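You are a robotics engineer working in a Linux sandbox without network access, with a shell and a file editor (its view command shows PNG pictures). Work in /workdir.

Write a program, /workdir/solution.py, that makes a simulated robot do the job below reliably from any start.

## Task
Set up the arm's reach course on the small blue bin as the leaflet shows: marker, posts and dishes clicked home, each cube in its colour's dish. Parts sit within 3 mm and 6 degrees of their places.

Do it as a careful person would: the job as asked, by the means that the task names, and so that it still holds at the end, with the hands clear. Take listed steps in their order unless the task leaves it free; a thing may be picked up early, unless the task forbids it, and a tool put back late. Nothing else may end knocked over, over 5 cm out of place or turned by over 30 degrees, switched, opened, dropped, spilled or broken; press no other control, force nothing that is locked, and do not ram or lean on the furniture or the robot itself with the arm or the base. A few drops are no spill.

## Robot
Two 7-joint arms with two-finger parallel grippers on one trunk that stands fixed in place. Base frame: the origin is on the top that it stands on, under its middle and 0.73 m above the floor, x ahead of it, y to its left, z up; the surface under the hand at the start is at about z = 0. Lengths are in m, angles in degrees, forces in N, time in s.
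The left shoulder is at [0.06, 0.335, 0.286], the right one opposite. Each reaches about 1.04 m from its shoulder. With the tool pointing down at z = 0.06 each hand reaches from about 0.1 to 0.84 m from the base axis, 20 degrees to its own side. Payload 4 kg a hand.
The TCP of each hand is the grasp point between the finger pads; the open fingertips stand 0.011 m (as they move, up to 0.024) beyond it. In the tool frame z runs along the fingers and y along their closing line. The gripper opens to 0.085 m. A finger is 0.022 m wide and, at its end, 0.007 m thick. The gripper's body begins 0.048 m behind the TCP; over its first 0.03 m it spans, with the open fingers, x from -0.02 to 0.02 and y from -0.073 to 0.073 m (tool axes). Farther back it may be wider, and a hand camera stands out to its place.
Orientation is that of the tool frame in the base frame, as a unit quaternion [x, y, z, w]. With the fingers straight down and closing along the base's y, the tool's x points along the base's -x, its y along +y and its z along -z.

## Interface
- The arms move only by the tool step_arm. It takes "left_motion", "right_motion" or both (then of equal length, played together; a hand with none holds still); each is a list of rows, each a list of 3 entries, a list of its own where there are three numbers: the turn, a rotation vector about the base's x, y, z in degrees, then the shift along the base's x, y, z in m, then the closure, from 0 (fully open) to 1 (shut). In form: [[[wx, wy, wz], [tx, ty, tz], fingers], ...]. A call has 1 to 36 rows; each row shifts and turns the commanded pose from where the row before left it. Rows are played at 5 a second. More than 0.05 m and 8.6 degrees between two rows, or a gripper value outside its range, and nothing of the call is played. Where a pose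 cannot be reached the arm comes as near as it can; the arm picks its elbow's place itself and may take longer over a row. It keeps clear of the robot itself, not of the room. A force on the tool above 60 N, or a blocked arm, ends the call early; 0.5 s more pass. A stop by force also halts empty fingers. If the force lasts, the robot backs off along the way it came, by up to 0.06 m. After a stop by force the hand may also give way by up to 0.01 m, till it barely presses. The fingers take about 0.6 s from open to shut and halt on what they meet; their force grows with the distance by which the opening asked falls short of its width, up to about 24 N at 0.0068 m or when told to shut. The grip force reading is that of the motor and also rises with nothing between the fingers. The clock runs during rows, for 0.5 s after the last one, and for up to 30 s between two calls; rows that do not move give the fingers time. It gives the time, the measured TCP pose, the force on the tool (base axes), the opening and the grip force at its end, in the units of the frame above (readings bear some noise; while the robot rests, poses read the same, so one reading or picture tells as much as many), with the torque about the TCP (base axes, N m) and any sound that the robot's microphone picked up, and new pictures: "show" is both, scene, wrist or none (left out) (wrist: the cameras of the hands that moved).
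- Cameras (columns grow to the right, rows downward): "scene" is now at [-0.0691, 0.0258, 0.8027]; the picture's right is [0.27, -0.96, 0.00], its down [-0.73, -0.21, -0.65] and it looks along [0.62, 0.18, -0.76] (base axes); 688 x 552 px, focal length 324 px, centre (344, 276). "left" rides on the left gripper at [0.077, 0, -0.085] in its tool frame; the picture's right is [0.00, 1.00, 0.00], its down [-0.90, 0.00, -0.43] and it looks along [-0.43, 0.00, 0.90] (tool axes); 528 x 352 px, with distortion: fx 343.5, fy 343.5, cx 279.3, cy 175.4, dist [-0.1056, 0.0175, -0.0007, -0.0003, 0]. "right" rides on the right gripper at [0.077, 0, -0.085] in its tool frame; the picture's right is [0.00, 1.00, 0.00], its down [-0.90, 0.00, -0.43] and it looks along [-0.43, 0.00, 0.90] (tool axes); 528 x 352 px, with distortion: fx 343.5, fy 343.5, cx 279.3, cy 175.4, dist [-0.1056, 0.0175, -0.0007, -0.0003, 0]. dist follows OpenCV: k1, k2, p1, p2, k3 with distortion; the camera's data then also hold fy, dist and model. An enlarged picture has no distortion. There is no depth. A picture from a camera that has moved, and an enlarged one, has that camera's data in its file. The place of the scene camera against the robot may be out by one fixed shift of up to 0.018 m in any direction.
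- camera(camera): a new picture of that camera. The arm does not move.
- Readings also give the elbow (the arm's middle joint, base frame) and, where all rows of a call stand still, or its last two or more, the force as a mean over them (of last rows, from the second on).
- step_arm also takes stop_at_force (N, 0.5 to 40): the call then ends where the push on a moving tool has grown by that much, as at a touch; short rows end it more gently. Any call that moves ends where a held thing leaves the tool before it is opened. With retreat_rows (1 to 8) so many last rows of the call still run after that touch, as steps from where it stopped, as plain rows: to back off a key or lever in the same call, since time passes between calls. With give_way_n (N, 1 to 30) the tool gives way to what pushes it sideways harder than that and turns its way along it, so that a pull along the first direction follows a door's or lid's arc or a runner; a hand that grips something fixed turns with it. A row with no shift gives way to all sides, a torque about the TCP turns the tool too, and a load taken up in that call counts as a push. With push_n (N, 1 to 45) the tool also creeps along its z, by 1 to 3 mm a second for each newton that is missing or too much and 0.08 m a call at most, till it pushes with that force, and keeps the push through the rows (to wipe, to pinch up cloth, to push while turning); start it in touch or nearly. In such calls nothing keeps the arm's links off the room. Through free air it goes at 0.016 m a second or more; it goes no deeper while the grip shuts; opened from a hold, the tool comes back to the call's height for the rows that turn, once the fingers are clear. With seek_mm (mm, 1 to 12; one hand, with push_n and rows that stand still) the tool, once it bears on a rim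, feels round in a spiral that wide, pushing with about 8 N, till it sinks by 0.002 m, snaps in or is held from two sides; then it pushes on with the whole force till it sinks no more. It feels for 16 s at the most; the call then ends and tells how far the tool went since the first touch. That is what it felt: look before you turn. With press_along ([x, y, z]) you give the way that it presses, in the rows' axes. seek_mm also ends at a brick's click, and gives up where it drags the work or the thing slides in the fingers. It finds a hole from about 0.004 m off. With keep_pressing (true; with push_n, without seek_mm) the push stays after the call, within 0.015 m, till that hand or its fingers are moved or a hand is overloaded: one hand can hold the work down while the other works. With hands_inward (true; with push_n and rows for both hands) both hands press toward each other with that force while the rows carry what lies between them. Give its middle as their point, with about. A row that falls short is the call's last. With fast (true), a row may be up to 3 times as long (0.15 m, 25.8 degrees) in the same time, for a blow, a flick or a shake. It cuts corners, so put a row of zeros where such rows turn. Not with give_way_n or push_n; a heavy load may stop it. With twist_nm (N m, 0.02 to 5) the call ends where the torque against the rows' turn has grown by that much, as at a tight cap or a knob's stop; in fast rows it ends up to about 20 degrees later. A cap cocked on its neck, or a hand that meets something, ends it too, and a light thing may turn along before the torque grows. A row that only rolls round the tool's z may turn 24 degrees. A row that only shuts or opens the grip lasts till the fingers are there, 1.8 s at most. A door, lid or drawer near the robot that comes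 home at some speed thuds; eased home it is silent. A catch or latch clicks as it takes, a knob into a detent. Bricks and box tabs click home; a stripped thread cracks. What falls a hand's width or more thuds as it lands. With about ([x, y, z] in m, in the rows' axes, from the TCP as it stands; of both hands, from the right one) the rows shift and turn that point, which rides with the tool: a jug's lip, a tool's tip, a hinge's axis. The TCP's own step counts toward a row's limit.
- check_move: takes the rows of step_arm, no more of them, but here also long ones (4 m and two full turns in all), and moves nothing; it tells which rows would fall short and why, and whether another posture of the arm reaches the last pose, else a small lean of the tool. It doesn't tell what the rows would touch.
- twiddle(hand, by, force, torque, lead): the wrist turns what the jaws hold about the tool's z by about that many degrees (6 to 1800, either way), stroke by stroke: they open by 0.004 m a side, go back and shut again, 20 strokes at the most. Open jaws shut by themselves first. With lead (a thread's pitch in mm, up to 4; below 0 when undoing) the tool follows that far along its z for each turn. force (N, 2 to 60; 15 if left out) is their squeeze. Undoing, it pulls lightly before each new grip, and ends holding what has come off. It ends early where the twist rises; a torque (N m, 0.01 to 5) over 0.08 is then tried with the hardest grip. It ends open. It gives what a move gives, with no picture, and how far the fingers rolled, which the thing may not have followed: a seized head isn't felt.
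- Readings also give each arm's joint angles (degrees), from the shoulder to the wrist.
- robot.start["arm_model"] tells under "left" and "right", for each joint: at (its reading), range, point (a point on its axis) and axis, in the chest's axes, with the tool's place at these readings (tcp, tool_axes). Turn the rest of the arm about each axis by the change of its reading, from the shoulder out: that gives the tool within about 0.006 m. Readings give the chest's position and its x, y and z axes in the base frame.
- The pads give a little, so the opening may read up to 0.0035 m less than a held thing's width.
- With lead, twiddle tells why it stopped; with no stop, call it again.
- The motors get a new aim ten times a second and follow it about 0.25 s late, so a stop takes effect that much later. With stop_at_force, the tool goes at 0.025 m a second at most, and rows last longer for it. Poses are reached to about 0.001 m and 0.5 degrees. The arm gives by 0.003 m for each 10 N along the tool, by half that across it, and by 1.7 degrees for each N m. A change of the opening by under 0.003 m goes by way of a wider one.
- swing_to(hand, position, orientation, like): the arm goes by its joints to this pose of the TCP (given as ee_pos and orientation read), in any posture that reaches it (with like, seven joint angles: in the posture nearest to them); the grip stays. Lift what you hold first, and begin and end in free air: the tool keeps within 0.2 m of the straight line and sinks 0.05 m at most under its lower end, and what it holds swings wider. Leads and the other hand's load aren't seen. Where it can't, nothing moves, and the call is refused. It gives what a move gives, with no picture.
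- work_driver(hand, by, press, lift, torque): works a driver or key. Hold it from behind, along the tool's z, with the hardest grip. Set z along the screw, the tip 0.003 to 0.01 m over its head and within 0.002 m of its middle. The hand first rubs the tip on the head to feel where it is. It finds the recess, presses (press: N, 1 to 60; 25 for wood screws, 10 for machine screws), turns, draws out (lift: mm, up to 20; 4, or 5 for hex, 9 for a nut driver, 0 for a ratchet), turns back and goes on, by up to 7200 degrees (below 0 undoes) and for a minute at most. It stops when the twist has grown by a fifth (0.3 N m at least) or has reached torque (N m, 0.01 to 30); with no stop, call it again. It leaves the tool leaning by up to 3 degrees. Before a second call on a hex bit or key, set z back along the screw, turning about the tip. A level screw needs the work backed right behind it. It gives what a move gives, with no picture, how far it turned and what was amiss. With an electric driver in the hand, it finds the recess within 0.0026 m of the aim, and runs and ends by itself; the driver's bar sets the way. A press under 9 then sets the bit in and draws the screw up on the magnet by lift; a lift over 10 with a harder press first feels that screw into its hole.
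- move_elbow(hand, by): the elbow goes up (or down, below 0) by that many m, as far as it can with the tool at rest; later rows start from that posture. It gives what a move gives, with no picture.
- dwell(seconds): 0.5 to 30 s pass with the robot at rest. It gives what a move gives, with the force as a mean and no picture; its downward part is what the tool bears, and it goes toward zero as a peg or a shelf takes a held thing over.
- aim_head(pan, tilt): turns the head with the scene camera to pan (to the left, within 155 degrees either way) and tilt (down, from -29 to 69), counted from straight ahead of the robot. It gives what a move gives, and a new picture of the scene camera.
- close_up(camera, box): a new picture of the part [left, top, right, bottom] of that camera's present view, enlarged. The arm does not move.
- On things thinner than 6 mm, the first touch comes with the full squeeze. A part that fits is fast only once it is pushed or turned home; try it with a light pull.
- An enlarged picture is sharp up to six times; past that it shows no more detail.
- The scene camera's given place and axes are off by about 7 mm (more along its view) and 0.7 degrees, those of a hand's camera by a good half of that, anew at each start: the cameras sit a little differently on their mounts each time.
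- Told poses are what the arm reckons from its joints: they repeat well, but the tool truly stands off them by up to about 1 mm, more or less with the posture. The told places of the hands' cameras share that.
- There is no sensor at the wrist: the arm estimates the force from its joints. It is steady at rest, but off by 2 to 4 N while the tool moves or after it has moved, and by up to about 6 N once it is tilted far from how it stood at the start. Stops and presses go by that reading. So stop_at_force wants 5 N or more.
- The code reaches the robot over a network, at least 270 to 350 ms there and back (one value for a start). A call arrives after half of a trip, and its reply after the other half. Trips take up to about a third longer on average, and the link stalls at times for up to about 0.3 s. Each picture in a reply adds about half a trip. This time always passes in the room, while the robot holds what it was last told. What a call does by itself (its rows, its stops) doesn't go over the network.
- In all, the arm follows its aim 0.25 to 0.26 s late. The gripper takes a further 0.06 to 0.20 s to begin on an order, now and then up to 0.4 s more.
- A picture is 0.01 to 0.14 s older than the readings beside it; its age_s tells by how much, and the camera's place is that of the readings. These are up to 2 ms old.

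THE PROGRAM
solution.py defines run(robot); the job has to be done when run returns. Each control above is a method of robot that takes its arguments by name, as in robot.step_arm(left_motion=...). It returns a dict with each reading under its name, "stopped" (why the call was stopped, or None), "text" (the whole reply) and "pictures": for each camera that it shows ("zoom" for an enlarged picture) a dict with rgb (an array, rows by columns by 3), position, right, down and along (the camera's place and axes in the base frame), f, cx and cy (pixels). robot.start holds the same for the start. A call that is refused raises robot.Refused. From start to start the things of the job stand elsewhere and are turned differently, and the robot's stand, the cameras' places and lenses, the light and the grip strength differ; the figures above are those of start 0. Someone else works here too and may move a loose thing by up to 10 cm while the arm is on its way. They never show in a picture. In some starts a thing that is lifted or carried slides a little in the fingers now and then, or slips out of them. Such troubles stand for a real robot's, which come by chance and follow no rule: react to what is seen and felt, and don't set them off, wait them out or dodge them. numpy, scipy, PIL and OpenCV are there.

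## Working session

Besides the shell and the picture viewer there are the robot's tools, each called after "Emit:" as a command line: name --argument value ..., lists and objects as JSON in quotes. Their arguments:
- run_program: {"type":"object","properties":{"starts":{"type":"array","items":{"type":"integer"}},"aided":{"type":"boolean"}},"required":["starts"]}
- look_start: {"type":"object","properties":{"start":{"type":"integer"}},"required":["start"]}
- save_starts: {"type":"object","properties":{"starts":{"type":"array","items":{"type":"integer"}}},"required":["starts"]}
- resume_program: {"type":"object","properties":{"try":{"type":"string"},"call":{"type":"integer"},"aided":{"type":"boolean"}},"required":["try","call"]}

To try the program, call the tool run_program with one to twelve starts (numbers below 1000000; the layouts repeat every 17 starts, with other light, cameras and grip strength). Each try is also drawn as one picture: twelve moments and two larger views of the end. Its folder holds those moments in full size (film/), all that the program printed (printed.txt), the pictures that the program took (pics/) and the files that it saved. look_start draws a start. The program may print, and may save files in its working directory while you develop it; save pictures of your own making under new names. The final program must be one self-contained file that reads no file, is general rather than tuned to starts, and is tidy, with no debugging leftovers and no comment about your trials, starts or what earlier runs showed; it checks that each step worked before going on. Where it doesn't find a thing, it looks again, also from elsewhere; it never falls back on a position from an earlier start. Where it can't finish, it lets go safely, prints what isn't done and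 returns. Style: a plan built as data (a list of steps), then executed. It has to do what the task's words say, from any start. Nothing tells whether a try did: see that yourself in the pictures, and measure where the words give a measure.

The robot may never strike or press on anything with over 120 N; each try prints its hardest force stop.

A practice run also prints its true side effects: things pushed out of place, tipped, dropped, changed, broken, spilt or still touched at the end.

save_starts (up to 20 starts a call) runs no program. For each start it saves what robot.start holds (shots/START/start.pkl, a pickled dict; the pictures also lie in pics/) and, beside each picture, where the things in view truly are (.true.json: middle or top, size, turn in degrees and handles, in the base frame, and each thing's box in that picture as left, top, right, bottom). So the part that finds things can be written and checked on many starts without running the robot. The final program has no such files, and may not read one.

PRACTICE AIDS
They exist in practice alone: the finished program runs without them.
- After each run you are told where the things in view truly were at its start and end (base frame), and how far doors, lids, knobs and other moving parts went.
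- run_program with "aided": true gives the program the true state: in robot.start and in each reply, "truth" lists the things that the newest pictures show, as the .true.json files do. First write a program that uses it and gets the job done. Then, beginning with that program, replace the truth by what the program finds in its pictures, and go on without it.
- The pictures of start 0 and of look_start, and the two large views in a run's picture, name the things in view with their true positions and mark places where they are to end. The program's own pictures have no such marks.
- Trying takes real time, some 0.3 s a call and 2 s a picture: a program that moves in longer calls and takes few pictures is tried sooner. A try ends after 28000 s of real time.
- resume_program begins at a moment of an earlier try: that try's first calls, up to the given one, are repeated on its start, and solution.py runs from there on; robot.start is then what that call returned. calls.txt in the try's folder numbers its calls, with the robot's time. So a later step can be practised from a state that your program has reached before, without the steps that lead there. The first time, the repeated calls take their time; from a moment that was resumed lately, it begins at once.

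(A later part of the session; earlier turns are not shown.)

```bash
cd /workdir && cat src/30_plan.py
```

```text
# ---------------------------------------------------------------- planning

class Arm:
    """One arm's kinematics, from the model that the robot tells, and the mount of its camera."""

    def __init__(self, start, side):
        model = start["arm_model"][side]
        axes, origin = np.array(start["chest axes"]).T, np.array(start["chest position"])
        self.side = side
        self.mount = np.zeros(7)
        self.calibrated = False
        self.other_arm = None
        self.casts = []
        self.grip_middles = [0.0]
        self.told = np.radians(model["at"])
        self.limits = np.radians(model["range"]).T
        self.points = np.array(model["point"]) @ axes.T + origin
        self.axes = unit(np.array(model["axis"]) @ axes.T)
        self.tool = make_pose(Rotation.from_matrix(axes @ np.array(model["tool_axes"]).T).as_matrix(),
                              axes @ model["tcp"] + origin)
        tool, points, axes = (values[0] for values in self.forward(np.zeros((1, 7))))
        self.signs = np.sign(axes[:, 1] + axes[:, 2])
        self.stretched = tool[:3, :3]
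        self.shoulder = np.append(points[0, :2], points[1, 2])
        self.upper, self.fore, self.hand = np.diff([*points[1::2, 2], tool[2, 3]])
        outward = np.sign(self.shoulder[1])
        self.parking = make_pose(turn("z", np.radians(-120 * outward)) @ TOOL_DOWN, (0.24, 0.62 * outward, 0.40))
        self.parked = self.inverse(self.parking[None])[0]

    def forward(self, joints):
        """Tool poses, points on the joints and the joints' axes for rows of joint angles."""
        rotation, shift = np.tile(np.eye(3), (len(joints), 1, 1)), np.zeros((len(joints), 3))
        points, axes = [], []
        for point, axis, angle in zip(self.points, self.axes, (joints - self.told).T):
            points.append(rotation @ point + shift)
            axes.append(rotation @ axis)
            rotation = rotation @ Rotation.from_rotvec(angle[:, None] * axis).as_matrix()
            shift = points[-1] - rotation @ point
        return make_pose(rotation, shift) @ self.tool, np.stack(points, 1), np.stack(axes, 1)

    def inverse(self, tools):
        """Joint angles with the elbow up for rows of tool poses, and the room (radians) left to the limits."""
        aims = tools[:, :3, 3].copy()
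        for _ in range(3):
            reach = aims - self.hand * tools[:, :3, 2] - self.shoulder
            bend = np.arccos(np.clip(((reach ** 2).sum(1) - self.upper ** 2 - self.fore ** 2)
                                     / (2 * self.upper * self.fore), -1, 1))
            pan = np.arctan2(reach[:, 1], reach[:, 0])
            lift = (np.arctan2(np.hypot(reach[:, 0], reach[:, 1]), reach[:, 2])
                    - np.arctan2(self.fore * np.sin(bend), self.upper + self.fore * np.cos(bend)))
            wrist = (turn("z", pan) @ turn("y", lift + bend)).swapaxes(1, 2) @ tools[:, :3, :3] @ self.stretched.T
            pitch = np.arccos(np.clip(wrist[:, 2, 2], -1, 1))
            joints = self.signs * np.stack([pan, lift, 0 * pan, bend, np.arctan2(wrist[:, 1, 2], wrist[:, 0, 2]),
                                            pitch, np.arctan2(wrist[:, 2, 1], -wrist[:, 2, 0])], 1)
            misses = tools[:, :3, 3] - self.forward(joints)[0][:, :3, 3]
            aims += misses
        room = np.minimum(joints - self.limits[0], self.limits[1] - joints).min(1)
        room = np.minimum.reduce([room, pitch - np.radians(12), bend - np.radians(12)])
        return joints, np.where(np.linalg.norm(misses, axis=1) < 0.008, room, -1)

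    def balls(self, joints, hand, tools=None):
        """Centres (a set for each row of joints) and radii of the hand's balls, then of the arm's."""
        found, points, _ = self.forward(joints)
        shoulder, elbow, wrist = (points[:, None, k] for k in (1, 3, 5))
        shares = np.linspace(0.4, 1, 5)[:, None], np.linspace(0.15, 1, 7)[:, None]
        centres = [to_world(found if tools is None else tools, hand[:, :3]),
                   shoulder + shares[0] * (elbow - shoulder), elbow + shares[1] * (wrist - elbow)]
        return np.concatenate(centres, 1), np.concatenate([hand[:, 3], [0.05] * 4, [0.07], [0.05] * 6, [0.06]])


def finger_reach(opening):
    """How far the fingertips stand beyond the TCP."""
    return np.sqrt(0.057 ** 2 - (opening / 2 - 0.0051) ** 2) - 0.032


def both_sides(balls):
    balls = np.array(balls, float)
    return np.concatenate([balls, balls[balls[:, 1] > 0] * (1, -1, 1, 1)])


def finger_balls(opening):
    """Balls (x, y, z, radius in the tool frame) that cover the fingers."""
    half, tip = opening / 2, finger_reach(opening)
    pads = [(x, half + 0.0035, tip - back, 0.0037) for x in (-0.0075, 0, 0.0075) for back in (0.0035, 0.015, 0.028)]
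    return both_sides(pads + [(0, half + 0.008, tip - back, 0.007) for back in (0.014, 0.027)])


def body_balls(opening):
    """Balls that cover the rest of the hand and its cameras."""
    half, tip = opening / 2, finger_reach(opening)
    links = [(x, half + 0.008, tip - 0.044, 0.011) for x in (-0.006, 0.006)]
    links += list(np.linspace((0, half + 0.024, tip - 0.05, 0.012), (0, 0.060, -0.08, 0.014), 4))
    palm = [(0, 0.015, -0.068, 0.021), (0, 0.025, -0.09, 0.022), (-0.042, 0, -0.095, 0.019), (-0.042, 0, -0.112, 0.019)]
    stem = [(0, 0, z, 0.043) for z in np.linspace(-0.125, -0.265, 5)]
    cameras = [(0.081, 0, -0.098, 0.024), (0.055, 0, -0.112, 0.012), *((0.062, y, -0.155, 0.023) for y in (0, 0.03))]
    return both_sides(links + palm + stem + cameras)


def hand_hulls(opening):
    """Sets of corners (tool frame) around the pads, knuckles and links, which the hand's camera can't see past."""
    half, tip = opening / 2, finger_reach(opening)
    pad = [(half + out, tip - back) for out in (0, 0.008) for back in (0.0005, 0.038)]
    knuckle = [(half + out, tip - back) for out, back in ((0.007, 0.012), (0.016, 0.019), (0.021, 0.04), (0.002, 0.038),
                                                          (0.001, 0.06), (0.02, 0.06))]
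    link = [(half + 0.010, tip - 0.042), (half + 0.028, tip - 0.042), (0.075, -0.075), (half + 0.005, tip - 0.07)]
    return [np.array([(x, side * y, z) for x in (-FINGER_HALF, FINGER_HALF) for y, z in corners])
            for corners in (pad, knuckle, link) for side in (-1, 1)]


def load_balls(part, grip):
    """Small balls on a held part; grip is its pose in the tool frame."""
    points = to_world(grip, part.shape.edges(np.array([1.0, 0, 0]))[0][::3])
    return np.concatenate([points, np.full(points.shape[:-1] + (1,), 0.002)], -1)


def clearance(obstacles, centres, radii, fingers=0):
    """The least gap beyond the margins for each set of balls, and the same but for fingers near a floor."""
    least = roomy = np.full(centres.shape[:-2], np.inf)
    for item in obstacles:
        gaps = item.shape.distance(to_local(item.pose, centres)) - radii - item.margin
        least = np.minimum(least, gaps.min(-1))
        roomy = np.minimum(roomy, gaps[..., fingers * item.floor:].min(-1))
    return least, roomy


class Router:
    """Finds postures that lead clear of everything from start to goal. Barred lists (from, to) pairs to leave out."""

    def __init__(self, arm, obstacles, hand, start, goal, barred=()):
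        self.arm, self.obstacles, self.hand, self.barred = arm, obstacles + [LOW_AIR], hand, barred
        self.ends = np.array([start, goal])
        self.tools = arm.forward(self.ends)[0]
        self.slack = self.gaps(self.ends) - 0.002
        self.limits = arm.limits + [[0.05], [-0.05]]

    def route(self):
        """The route over postures near the straight way, or else through a narrow passage; None if there is none."""
        raised, room = self.arm.inverse(np.concatenate([shifted(self.tools, UP * z) for z in (0.04, 0.08, 0.15, 0.25)]))
        lifted = [np.linspace(*self.ends, 7) - np.eye(7)[1] * angle for angle in (0.15, 0.3, 0.5)]
        scattered = np.repeat(lifted[1], 12, 0) + RANDOM.normal(0, 0.3, (84, 7))
        nodes = np.clip(np.concatenate([raised[room > 0.05], *lifted, scattered]), *self.limits)
        route = self.shortest(nodes[self.free(nodes)])
        return self.passage() if route is None else route

    def gaps(self, joints):
        return clearance(self.obstacles, *self.arm.balls(joints, self.hand))[0]

    def free(self, joints):
        """Whether postures keep their distance from everything. Near the route's ends, less will do."""
        away = cdist(self.arm.forward(joints)[0][:, :3, 3], self.tools[:, :3, 3])
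        return self.gaps(joints) >= np.minimum((self.slack + 0.2 * away).min(1), 0.02)

    def clear(self, first, second):
        return (not any(np.abs(np.array(pair) - [first, second]).max() < 0.05 for pair in self.barred)
                and self.free(np.linspace(first, second, int(3 + np.abs(second - first).sum() / 0.03))).all())

    def shortest(self, nodes):
        """The shortest clear route over some of the nodes, or None."""
        nodes = np.concatenate([self.ends, nodes])
        places = self.arm.forward(nodes)[0][:, :3, 3]
        lengths = (0.3 + cdist(nodes, nodes, "chebyshev") + 0.15 * cdist(nodes, nodes, "cityblock")
                   + 3 * cdist(places, places))
        checked = {}
        while len(checked) < 200:
            before = dijkstra(lengths, indices=0, return_predecessors=True)[1]
            if before[1] < 0:
                break
            route = [1]
            while route[0] != 0:
                route.insert(0, before[route[0]])
            for leg in zip(route, route[1:]):
                checked[leg] = checked.get(leg) or self.clear(*nodes[list(leg)])
                if not checked[leg]:
                    lengths[leg] = np.inf
                    break
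            else:
                return nodes[route]
        return None

    def passage(self):
        """Grows a tree of free postures from each end till they meet. Gives the route through them, or None."""
        trees = [[[end]] for end in self.ends]
        for side in (0, 1) * 125:
            own, other = (np.array([branch[-1] for branch in trees[k]]) for k in (side, 1 - side))
            joining = np.argsort(cdist(other, own).min(1) + RANDOM.uniform(0, 0.5, len(other)))[:3]
            around = RANDOM.choice(np.concatenate([own, other]), 9) + RANDOM.normal(0, (1, 1, 0, 1, 1, 1, 0.5), (9, 7))
            aims = np.concatenate([other[joining], np.clip(around, *self.limits)])
            roots = cdist(aims, own).argmin(1)
            shares = np.minimum(1, 0.9 / (np.abs(aims - own[roots]).sum(1, keepdims=True) + 1e-9))
            lines = np.linspace(own[roots], own[roots] + shares * (aims - own[roots]), 21, axis=1)[:, 1:]
            counts = self.free(lines.reshape(-1, 7)).reshape(len(aims), -1).cumprod(1).sum(1)
            for k, (root, line, count) in enumerate(zip(roots, lines, counts)):
                if k < len(joining) and count == len(line) and shares[k] == 1:
                    return self.shortened((trees[side][root] + trees[1 - side][joining[k]][::-1])[::1 - 2 * side])
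                if count > 2:
                    trees[side].append(trees[side][root] + [line[count - 2]])
        return None

    def shortened(self, route):
        """The route without the postures that can be skipped."""
        kept = [0]
        while kept[-1] < len(route) - 1:
            skips = (k for k in range(len(route) - 1, kept[-1] + 1, -1) if self.clear(route[kept[-1]], route[k]))
            kept.append(next(skips, kept[-1] + 1))
        return np.array(route)[kept]


def approach(tools):
    """The way out from tool poses: up by LIFT, then back along the fingers to the hover pose.

    Near the table, where nothing sits in a hole, the way up slants back too, which clears the bin's sloping wall.
    """
    up = LIFT * np.array([0, 0.5, 1, 1, 1, 1])[:, None]
    back = BACK / 3 * np.array([0, 0, 0, 1, 2, 3])[:, None]
    tools = tools[..., None, :, :]
    slant = 0.4 * ramp(tools[..., 2, 3:], 0.028, 0.020) * tools[..., :3, 2] * (1, 1, 0)
    return shifted(tools, up * (UP - slant) - back * tools[..., :3, 2])


def serving_costs(arm, world, part, tools, grips, jaws, leeway=0.0):
    """How awkward it is to take or leave the part at each tool pose; infinite where it can't be done.

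    From the third attempt at a part on, chance has a say, so that a way that keeps failing is given up.
    """
    ways = approach(tools)
    count = ways.shape[1]
    joints, room = arm.inverse(ways.reshape(-1, 4, 4))
    joints, room = joints.reshape(-1, count, 7), room.reshape(-1, count).min(1)
    usable = (room > 0.06 - 25 * leeway) & (np.ptp(joints, axis=1).max(1) < 0.9)
    costs = np.full(len(tools), np.inf)
    if usable.any():
        ways, grips, obstacles = ways[usable], grips[usable], world.obstacles(arm, without=part)
        fingers = np.concatenate([finger_balls(jaws.shut), finger_balls(jaws.open)])
        hand = np.concatenate([fingers, body_balls(jaws.open)])
        balls = arm.balls(joints[usable].reshape(-1, 7), hand, ways.reshape(-1, 4, 4))
        least, roomy = (gaps.reshape(-1, count).min(1) for gaps in clearance(obstacles, *balls, len(fingers)))
        load = to_world(ways @ grips[:, None], load_balls(part, np.eye(4))[:, :3])
        resting = clearance([item for item in obstacles if not item.floor], load[:, 0], 0.001)[0]
        carried = clearance(obstacles, load[:, 2:], 0.001)[0].min(1) - np.minimum(resting, 0) if jaws != SHUT else 1
        middles = to_world(ways[:, 0] @ grips, part.shape.middle[None])[:, 0]
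        blind = sum(hidden(obstacles, middles, to_world(ways[:, k], CAMERA_PLACE[None])[:, 0]) for k in (2, -1))
        costs[usable] = np.where((least > -leeway) & (carried > -4 * leeway),
                                 2.5 * ramp(roomy, 0.018, 0) ** 2 + ramp(carried, 0.008, 0) + 2.0 * blind
                                 + ramp(room[usable], 0.35, 0.06), np.inf)
    return costs + RANDOM.random(len(costs)) * np.clip(part.attempts - 2, 0, 3), joints[:, -1]


def can_serve(move, world, part, leeway):
    """Whether there is room for the hand and the part on the way to and from the move's pick."""
    return serving_costs(move.arm, world, part, move.pick[None], move.grip[None], move.jaws, leeway)[0][0] < np.inf


def spun(part, pose):
    """The poses that look the same as this one and keep the y axis, along which the fingers close, level."""
    poses = pose @ make_pose(turn("z", part.shape.spins))
    return poses[np.abs(poses[:, 2, 1]) < 0.3]


# Pick and place are tool poses; grip is the part's pose in the tool frame. Jaws tells the fingers' opening
# on the part and on the way to it.
Move = namedtuple("Move", "cost arm pick grip jaws place")
Jaws = namedtuple("Jaws", "shut open")
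SHUT = Jaws(0, 0)


def jaws_for(width, spare=LET_GO):
    return Jaws(width, min(width + spare, FULL_OPENING))


def off_floor(tools, floor, opening, reach, least=0.0):
    """The tool poses, raised till the fingertips' corners clear the floor, and by least in any case."""
    corners = [(x, side * opening / 2, reach) for x in (-FINGER_HALF, FINGER_HALF) for side in (-1, 1)]
    short = floor + 0.002 - to_world(tools, corners)[..., 2].min(-1)
    return shifted(tools, np.maximum(short, least)[..., None] * UP)


def contact(shape, grips, reach):
    """How much of a part's body lies between the pads, as a share of what makes a full grip."""
    x, _, z = np.moveaxis(to_world(grips, np.linspace(shape.low, shape.high, 40)[:, None] * UP), -1, 0)
    padded = (np.abs(x) < FINGER_HALF) & (z < reach) & (z > reach - 0.037)
    return padded.mean(-1) * (shape.high - shape.low) / min(shape.high - shape.low, 0.016)


def best_picks(arm, world, part, joints, tools, grips, costs, jaws, leeway=0.0):
    """From each column of a table of tool poses, the cheapest that clears the part and its surroundings."""
    hand = np.concatenate([finger_balls(jaws.open) + (0, 0, 0, 0.005 - leeway), body_balls(jaws.open)])
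    free = (part.shape.distance(to_world(np.linalg.inv(grips), hand[:, :3])) - hand[:, 3]).min(-1)
    tried = np.isfinite(costs) & (free > -0.003) & (tilt_of(tools) > 179 - STEEPEST)
    hand = np.concatenate([finger_balls(jaws.open), body_balls(jaws.open)])
    for item in world.things(without=part):
        tried[tried] = clearance([item], to_world(tools[tried], hand[:, :3]), hand[:, 3])[0] > -leeway
    costs = np.where(tried, costs + 0.8 * np.radians(180 - tilt_of(tools)) ** 2, np.inf)
    for failed in part.failed_picks:
        alike = np.einsum("...ij,ij->...j", tools[..., :3, :3], failed[:3, :3])
        near = np.linalg.norm((tools - failed)[..., :3, 3], axis=-1) < 0.035
        costs += near * (2.0 * (np.abs(alike[..., 1]) > 0.85) + 2.0 * (alike.sum(-1) > 2.5))
    if tried.any():
        serving, postures = serving_costs(arm, world, part, tools[tried], grips[tried], jaws, leeway)
        costs[tried] += serving + 0.25 * np.abs(postures - joints).max(1) + 0.1 * np.abs(postures[:, 6])
    return [Move(costs[best, k], arm, tools[best, k], grips[best, k], jaws, None)
            for k, best in enumerate(costs.argmin(0)) if costs[best, k] < np.inf]


def square_picks(arm, world, part, joints, pose):
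    """For each style and each lean of the tool against the part, the best way to take it at a pose."""
    shape, reach, bases = part.shape, finger_reach(part.width), spun(part, pose)[:, None]
    leans = np.radians(np.arange(-180, 180, 10))
    rotations = TOOL_DOWN @ turn("y", leans)
    lowest = {"dish": 0.005, "cube": 0.011}.get(part.kind, max(PEG + 0.004, shape.height - 0.046))
    heights = np.where(np.cos(leans) > 0.2, lowest + 0.010 * np.cos(leans) + FINGER_HALF * np.abs(np.sin(leans)),
                       shape.middle[2])
    usual = bases @ make_pose(rotations, heights[:, None] * UP - (reach - 0.010) * rotations[:, :, 2])
    for spare, higher in STYLES if len(bases) else ():
        tools = off_floor(usual, world.floor(to_world(pose, shape.middle)), part.width + spare, reach, higher)
        grips = np.linalg.inv(tools) @ bases
        held = contact(shape, grips, reach)
        costs = 2 * ramp(held, 1, 0.5) + 8 * np.abs(bases[..., 2, 1]) + 1.2 * (leans - 0.1) ** 2 + 200 * higher
        costs = np.where(held > 0.5, costs, np.inf)
        yield from best_picks(arm, world, part, joints, tools, grips, costs, jaws_for(part.width, spare))


def end_picks(arm, world, part, joints, pose):
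    """Ways to take a short lying post by its ends. They need no room at its sides."""
    length = part.shape.height
    if part.kind != "post" or abs(pose[2, 2]) > 0.2 or length > FULL_OPENING - 0.006:
        return []
    leans, offsets = np.meshgrid(np.radians(np.arange(-60, 61, 5)), np.linspace(-0.008, 0.008, 5))
    yaws = np.arctan2(pose[1, 2], pose[0, 2]) + np.radians([90, -90])
    rotations = np.concatenate(turn("z", yaws)[:, None, None] @ TOOL_DOWN @ turn("y", leans))
    offsets = np.tile(offsets, (2, 1))
    middle, reach = to_world(pose, length / 2 * UP), finger_reach(length)
    places = middle + offsets[..., None] * rotations[..., 0] - (reach - 0.005) * rotations[..., 2]
    tools = off_floor(make_pose(rotations, places), world.floor(middle), length, reach)
    costs = 100 * np.abs(offsets) + AWKWARD * (length + 0.012 > FULL_OPENING)
    return best_picks(arm, world, part, joints, tools, np.linalg.inv(tools) @ pose, costs, jaws_for(length, 0.012),
                      leeway=0.002)


def rough_picks(arm, world, part, joints, pose):
    """Ways to get a piece of the part's body between the fingers, however it is turned against them."""
    shape, reach = part.shape, finger_reach(part.width)
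    extents = np.array([np.pi, 1.05, 0.5, 0.008, (shape.high - shape.low) / 2 * (part.kind == "post")])
    for spare in (spare for spare in ROUGH_SPARES if part.width + spare <= FULL_OPENING):
        yaws, leans, rolls, offsets, alongs = RANDOM.uniform(-1, 1, (5, 400, 12)) * extents[:, None, None]
        rotations = turn("z", yaws) @ TOOL_DOWN @ turn("y", leans) @ turn("x", rolls)
        middles = to_world(pose, shape.middle + alongs[..., None] * UP)
        places = middles + offsets[..., None] * rotations[..., 0] - (reach - 0.004) * rotations[..., 2]
        tools = off_floor(make_pose(rotations, places), world.floor(middles), part.width + spare, reach)
        grips = np.linalg.inv(tools) @ pose
        held = contact(shape, grips, reach)
        costs = (3 * ramp(held, 1, 0.3) + 3 * np.abs(rolls) + 100 * np.abs(offsets) + 30 * np.abs(alongs)
                 + 3 * np.abs(grips[..., 1, 2]) + 60 * spare)
        yield from best_picks(arm, world, part, joints, tools, grips, np.where(held > 0.3, costs, np.inf),
                              jaws_for(part.width, spare), leeway=0.001)


def shoving_ways(world, part, pose):
    """The level directions in which the part can be pushed, each with the lengths for which there is room.

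    A lying post is pushed lengthwise, rolled, or pushed along the bin's side, which then guides it.
    """
    middle, outline = to_world(pose, part.shape.middle), to_world(pose, part.shape.edges(UP)[0])
    walls = [item for item in world.things(without=part) if not item.floor or item.shape is world.holder.shape]
    bearings = yaw_of(world.plate) + np.radians(np.arange(0, 360, 30))
    if part.kind == "post" and abs(pose[2, 2]) < 0.5:
        bearings = np.append(bearings[3::6], np.arctan2(pose[1, 2], pose[0, 2]) + np.radians([0, 90, 180, 270]))
    lengths = np.arange(0, 0.28, 0.01)
    for way in turn("z", bearings)[:, :, 0]:
        path = lengths[:, None] * way
        gaps = np.minimum.accumulate(gap(walls, outline + path[:, None]).min(1))
        free = (gaps > min(gaps[0], 0) - 0.008) & world.on_known_table(middle + path)
        if free[3]:
            yield way, lengths[3:][free[3:]][::4]


def shoves(arm, world, part, joints, pose):
    """Ways to push the part with shut fingers."""
    middle, outline = to_world(pose, part.shape.middle), to_world(pose, part.shape.edges(UP)[0])
    extents, reach = np.array([np.pi, 1.05, 0.6, 0.008]), finger_reach(0)
    for way, lengths in shoving_ways(world, part, pose):
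        yaws, leans, rolls, offsets = RANDOM.uniform(-1, 1, (4, 100, 30)) * extents[:, None, None]
        rolls *= RANDOM.random(rolls.shape)
        rotations = turn("z", yaws) @ TOOL_DOWN @ turn("y", leans) @ turn("x", rolls)
        rear = outline[outline @ way < (outline @ way).min() + 0.002].mean(0)
        tips = np.append(rear[:2], middle[2]) - 0.017 * way + offsets[..., None] * np.cross(UP, way)
        places = tips - (reach - 0.002) * rotations[..., 2]
        tools = off_floor(make_pose(rotations, places), world.floor(middle), 0.014, reach)
        moves = best_picks(arm, world, part, joints, tools, np.linalg.inv(tools) @ pose,
                           3 * np.abs(rolls) + 150 * np.abs(offsets), SHUT, leeway=0.001)
        costs, picks, grips = (np.array([getattr(move, name) for move in moves]) for name in ("cost", "pick", "grip"))
        for length in lengths if moves else ():
            for travel in (length - 0.011, length + 0.009):
                costs += serving_costs(arm, world, part, shifted(picks, travel * way), grips, SHUT, 0.001)[0] / 8
            best = costs.argmin()
            if costs[best] < np.inf:
                yield moves[best]._replace(cost=costs[best], place=shifted(picks[best], travel * way))


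def place_options(move, world, part, goals):
    """The move, completed for each of the goals that it can serve. The cheapest come first."""
    tools = goals @ np.linalg.inv(move.grip)
    tools = tools[tilt_of(tools) > 179 - STEEPEST]
    if not len(tools):
        return []
    grips = np.broadcast_to(move.grip, tools.shape)
    costs, postures = serving_costs(move.arm, world, part, tools, grips, jaws_for(move.jaws.shut))
    costs += 0.2 * np.abs(postures - move.arm.inverse(move.pick[None])[0]).max(1)
    return [move._replace(cost=move.cost + costs[k], place=tools[k]) for k in np.argsort(costs) if costs[k] < np.inf]


def direct_move(picks, world, part):
    """The cheapest of the picks that can take the part straight to its place and keep that in view, or None."""
    best = None
    for pick in picks:
        if best is not None and pick.cost > best.cost:
            break
        if -45 < np.degrees(np.arctan2(pick.grip[0, 2], -pick.grip[2, 2])) < 65:
            for move in place_options(pick, world, part, spun(part, world.landing(part)))[:1]:
                best = move if best is None or move.cost < best.cost else best
    return best


def side_moves(picks, world, part, rotations):
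    """Moves that set the part down on a free spot of the table in one of the orientations, turned any way.

    The more upright it ends, the earlier the move comes.
    """
    if not picks:
        return []
    cells = table_cells(world)
    cells = cells[world.on_known_table(cells)]
    room = gap(world.things(without=part), cells + 0.015 * UP)
    costs = 3 * ramp(room, 0.10, 0.04) + 4 * np.linalg.norm(cells - picks[0].pick[:3, 3], axis=1)
    spots = []
    for k in np.argsort(costs):
        if room[k] > 0.04 and len(spots) < 4 and all(np.linalg.norm(cells[k] - other) > 0.07 for other in spots):
            spots.append(cells[k])
    rotations = [turn("z", yaw) @ rotation for yaw in np.radians(np.arange(0, 360, 30)) for rotation in rotations]
    goals = [resting_pose(part.shape, rotation, cell) for cell in spots for rotation in rotations]
    goals = np.reshape(goals, (-1, 4, 4))
    moves = [move for pick in picks[:36] for move in place_options(pick, world, part, goals)[:3]]
    return sorted(moves, key=lambda move: move.cost + tilt_of(move.place @ move.grip) / 12)


def set_down_rotations(part, most=180):
    """The orientations, tilted by less than most, in which a part may be set down. A dish on edge falls on its hub."""
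    tilts = {"cube": [0], "dish": [0, 47, -47, 75, -75, 90, -90]}.get(part.kind, [0, 90, -90])
    return turn("y", np.radians([tilt for tilt in tilts if abs(tilt) < max(most, 1)]))


def can_carry(move, world, part):
    """Whether there is a route for the held part from the pick to the place."""
    hand = np.concatenate([finger_balls(move.jaws.shut), body_balls(move.jaws.shut), load_balls(part, move.grip)])
    ends = move.arm.inverse(approach(np.array([move.pick, move.place]))[:, -1])[0]
    return Router(move.arm, world.obstacles(move.arm, without=part), hand, *ends).route() is not None


def table_cells(world):
    """Points 3 cm apart on what is level around the plate."""
    x, y = np.mgrid[-0.6:0.6:0.03, -0.6:0.6:0.03].reshape(2, -1)
    cells = to_world(world.plate, np.column_stack([x, y, 0 * x])[np.hypot(x, y) < 0.6])
    cells[:, 2] = world.floor(cells)
    return cells


def best_view(arm, world, hand, joints, target, distance, points, weights, earlier, facing):
    """The tool pose whose camera looks at target and sees the most weight of the points from the front, or None.

    It keeps to small moves, or, with earlier views given, to turns unlike theirs.
    """
    sides = [(0, 0)] + list(itertools.product(np.radians(np.arange(0, 360, 45)), np.radians([18, 36])))
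    rolls = turn("z", np.radians(np.arange(0, 360, 30)))
    obstacles, covers = world.obstacles(arm), world.fixtures()
    best, best_worth = None, 0
    for bearing, lean in sides:
        rotations = turn("z", bearing) @ turn("y", lean) @ TOOL_DOWN @ rolls @ turn("x", np.radians(-7))
        eye = target + distance * turn("z", bearing) @ turn("y", lean) @ UP
        tools = make_pose(rotations, eye) @ np.linalg.inv(make_pose(CAMERA_AXES, CAMERA_PLACE))
        postures, room = arm.inverse(tools)
        usable = (room > 0.1) & (clearance(obstacles, *arm.balls(postures, hand, tools))[0] > 0.015)
        if not usable.any():
            continue
        x, y, depth = np.moveaxis((points - eye) @ rotations, -1, 0)
        framed = (np.abs(x) < 0.68 * depth) & (np.abs(y) < 0.45 * depth) & (depth < 0.6)
        past_fingers = (y < 0.17 * depth) | (np.abs(x) < 0.28 * depth)
        seen = (framed & past_fingers & ~hidden(covers, points, eye)) @ weights / weights.sum()
        worth = seen * (unit(eye - target) @ facing) * (1 - 0.06 * np.abs(postures - joints).max(1))
        if len(earlier):
            alike = np.einsum("nij,mij->nm", tools[:, :3, :3], np.array(earlier)[:, :3, :3]).max(1)
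            worth = seen * (0.2 + np.arccos(np.clip((alike - 1) / 2, 0, 1)))
        if (worth * usable).max() > best_worth:
            best, best_worth = tools[(worth * usable).argmax()], (worth * usable).max()
    return best
```

```bash
cd /workdir && cat src/40_move.py
```

```text
# ---------------------------------------------------------------- moving

class Hands:
    """Works one arm at a time while the other is parked, and knows what the fingers hold."""

    def __init__(self, robot, world):
        self.robot, self.world = robot, world
        self.state = robot.start
        self.arms = [Arm(robot.start, side) for side in ("left", "right")]
        world.arm_bases = [Obstacle(Round((0, 0.34, 0.05)), make_pose(place=(*arm.shoulder[:2], 0)), 0.008, False)
                           for arm in self.arms]
        self.closure = 0.0
        self.held = None
        self.grip = None

    def call(self, control, **arguments):
        before, reply = self.tool, getattr(self.robot, control)(**arguments)
        self.state = {**self.state, "heard": None, "stopped": None, **reply}
        part, heard = self.held, str(self.state["heard"])
        if part is not None and ("snap" in heard or "pop" in heard):
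            part.seated = heard.rfind("snap") > heard.rfind("pop")
        if part is not None and self.opening < 0.004:
            self.held = None
            part.lose(before @ self.grip)
            raise Setback(f"the {part.name} slipped out of the fingers")
        return reply

    def joints(self, arm=None):
        return np.radians(self.state[f"{(arm or self.arm).side}_joint angles"])

    @property
    def tool(self):
        rotation = Rotation.from_quat(self.state[f"{self.arm.side}_orientation"])
        return make_pose(rotation.as_matrix(), self.state[f"{self.arm.side}_ee_pos"] - self.sag)

    @property
    def sag(self):
        """How much higher the tool's place reads than it is."""
        return self.arm.mount[6] * UP

    @property
    def opening(self):
        return min(self.state[f"{self.arm.side}_grip_width"], FULL_OPENING)

    def balls(self):
        """The balls of the hand and of what it holds."""
        load = [] if self.held is None else [load_balls(self.held, self.grip)]
        return np.concatenate([finger_balls(self.opening), body_balls(self.opening), *load])

    def present_move(self):
        """The grip on what is held, as a move that still lacks a place."""
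        return Move(0, self.arm, self.tool, self.grip, jaws_for(max(self.held.width, self.opening)), None)

    def select(self, arm):
        """Makes this the working arm. It keeps clear of the other as that stands, the other of it as parked."""
        other, = (each for each in self.arms if each is not arm)
        for mover, idle, joints in ((arm, other, self.joints(other)[None]), (other, arm, arm.parked)):
            centres, radii = idle.balls(joints, body_balls(FULL_OPENING)[::2])
            mover.other_arm = Obstacle(Balls(centres[0], radii), np.eye(4), 0.02, False)
        self.arm = arm
        self.closure = 1 - self.opening / FULL_OPENING

    def park(self):
        if np.linalg.norm(self.tool[:3, 3] - self.arm.parking[:3, 3]) > 0.02:
            self.travel(self.arm.parking)

    def step(self, rows, **options):
        return self.call("step_arm", **{f"{self.arm.side}_motion": rows}, **options)

    def still(self, count=1):
        return [[[0, 0, 0], [0, 0, 0], self.closure]] * count

    def set_opening(self, opening):
        self.closure = float(np.clip(1 - opening / FULL_OPENING, 0, 1))
        self.step(self.still())

    def glide(self, *targets, touch=None, pace=0.015):
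        """Goes in straight lines through the targets. With touch (N) it tells whether that force stopped it."""
        rows, start = [], self.tool
        for target in targets:
            spin = Rotation.from_matrix(target[:3, :3] @ start[:3, :3].T).as_rotvec(degrees=True)
            shift = target[:3, 3] - start[:3, 3]
            count = int(max(np.linalg.norm(shift) / pace, np.linalg.norm(spin) / 4)) + 1
            rows += [[(spin / count).tolist(), (shift / count).tolist(), self.closure]] * count
            start = target
        self.step(rows[:36], **({"stop_at_force": touch} if touch else {}))
        return bool(self.state["stopped"])

    def reach(self, *targets, touch=None):
        """Like glide, where nothing should be in the way."""
        self.glide(*targets, touch=touch)
        if np.linalg.norm(self.tool[:3, 3] - targets[-1][:3, 3]) > 0.005:
            raise Setback("the hand was stopped on its way")

    def push(self, place, force):
        """Goes slowly down to a place and beyond it till the force is reached."""
        target = shifted(place, -(0.009 + 0.0006 * force) * UP)
        if not self.glide(target, touch=force, pace=0.002 if force > FEEL else 0.001):
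            self.step([[[0, 0, 0], (self.tool - target)[:3, 3].tolist(), self.closure]])

    def withdraw(self):
        """Goes up and back to the hover pose."""
        self.glide(*approach(self.tool)[[2, -1]])

    def travel(self, target):
        if not self.find_way(target):
            raise Setback("the arm found no way")

    def find_way(self, target):
        """Swings to a pose in free air, around what is in the way. Tells whether there was a way."""
        goal, barred = self.arm.inverse(target[None])[0][0], []
        while len(barred) < 6:
            obstacles = self.world.obstacles(self.arm, without=self.held)
            route = Router(self.arm, obstacles, self.balls(), self.joints(), goal, barred).route()
            if route is None:
                break
            try:
                for leg in zip(route, route[1:]):
                    for joints in np.linspace(*leg, int(np.abs(leg[1] - leg[0]).max() / 1.8) + 2)[1:]:
                        pose = target if np.allclose(joints, goal) else self.arm.forward(joints[None])[0][0]
                        self.swing(pose, joints)
                return True
            except self.robot.Refused:
                barred.append(leg)
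        return False

    def swing(self, pose, joints):
        self.call("swing_to", hand=self.arm.side, position=(pose[:3, 3] + self.sag).tolist(),
                  orientation=Rotation.from_matrix(pose[:3, :3]).as_quat().tolist(), like=np.degrees(joints).tolist())
        if np.linalg.norm(self.tool[:3, 3] - pose[:3, 3]) > 0.02:
            raise Setback("the arm was stopped on its way")

    def look(self):
        picture = self.call("camera", camera=self.arm.side)["pictures"][self.arm.side]
        self.arm.casts.append(grey_balance(picture["rgb"]))
        view = View(picture, self.arm.mount, np.median(self.arm.casts, 0))
        for corners in hand_hulls(self.opening):
            view.cover(to_world(self.tool, corners))
        return view

    def look_at(self, target, distance, points, weights=None, earlier=(), facing=UP):
        """Goes to a good view of the points around target and takes it; None where there is none."""
        weights = np.ones(len(points)) if weights is None else weights
        pose = best_view(self.arm, self.world, self.balls(), self.joints(), target, distance, points, weights,
                         earlier, facing)
        return self.look() if pose is not None and self.find_way(pose) else None
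```

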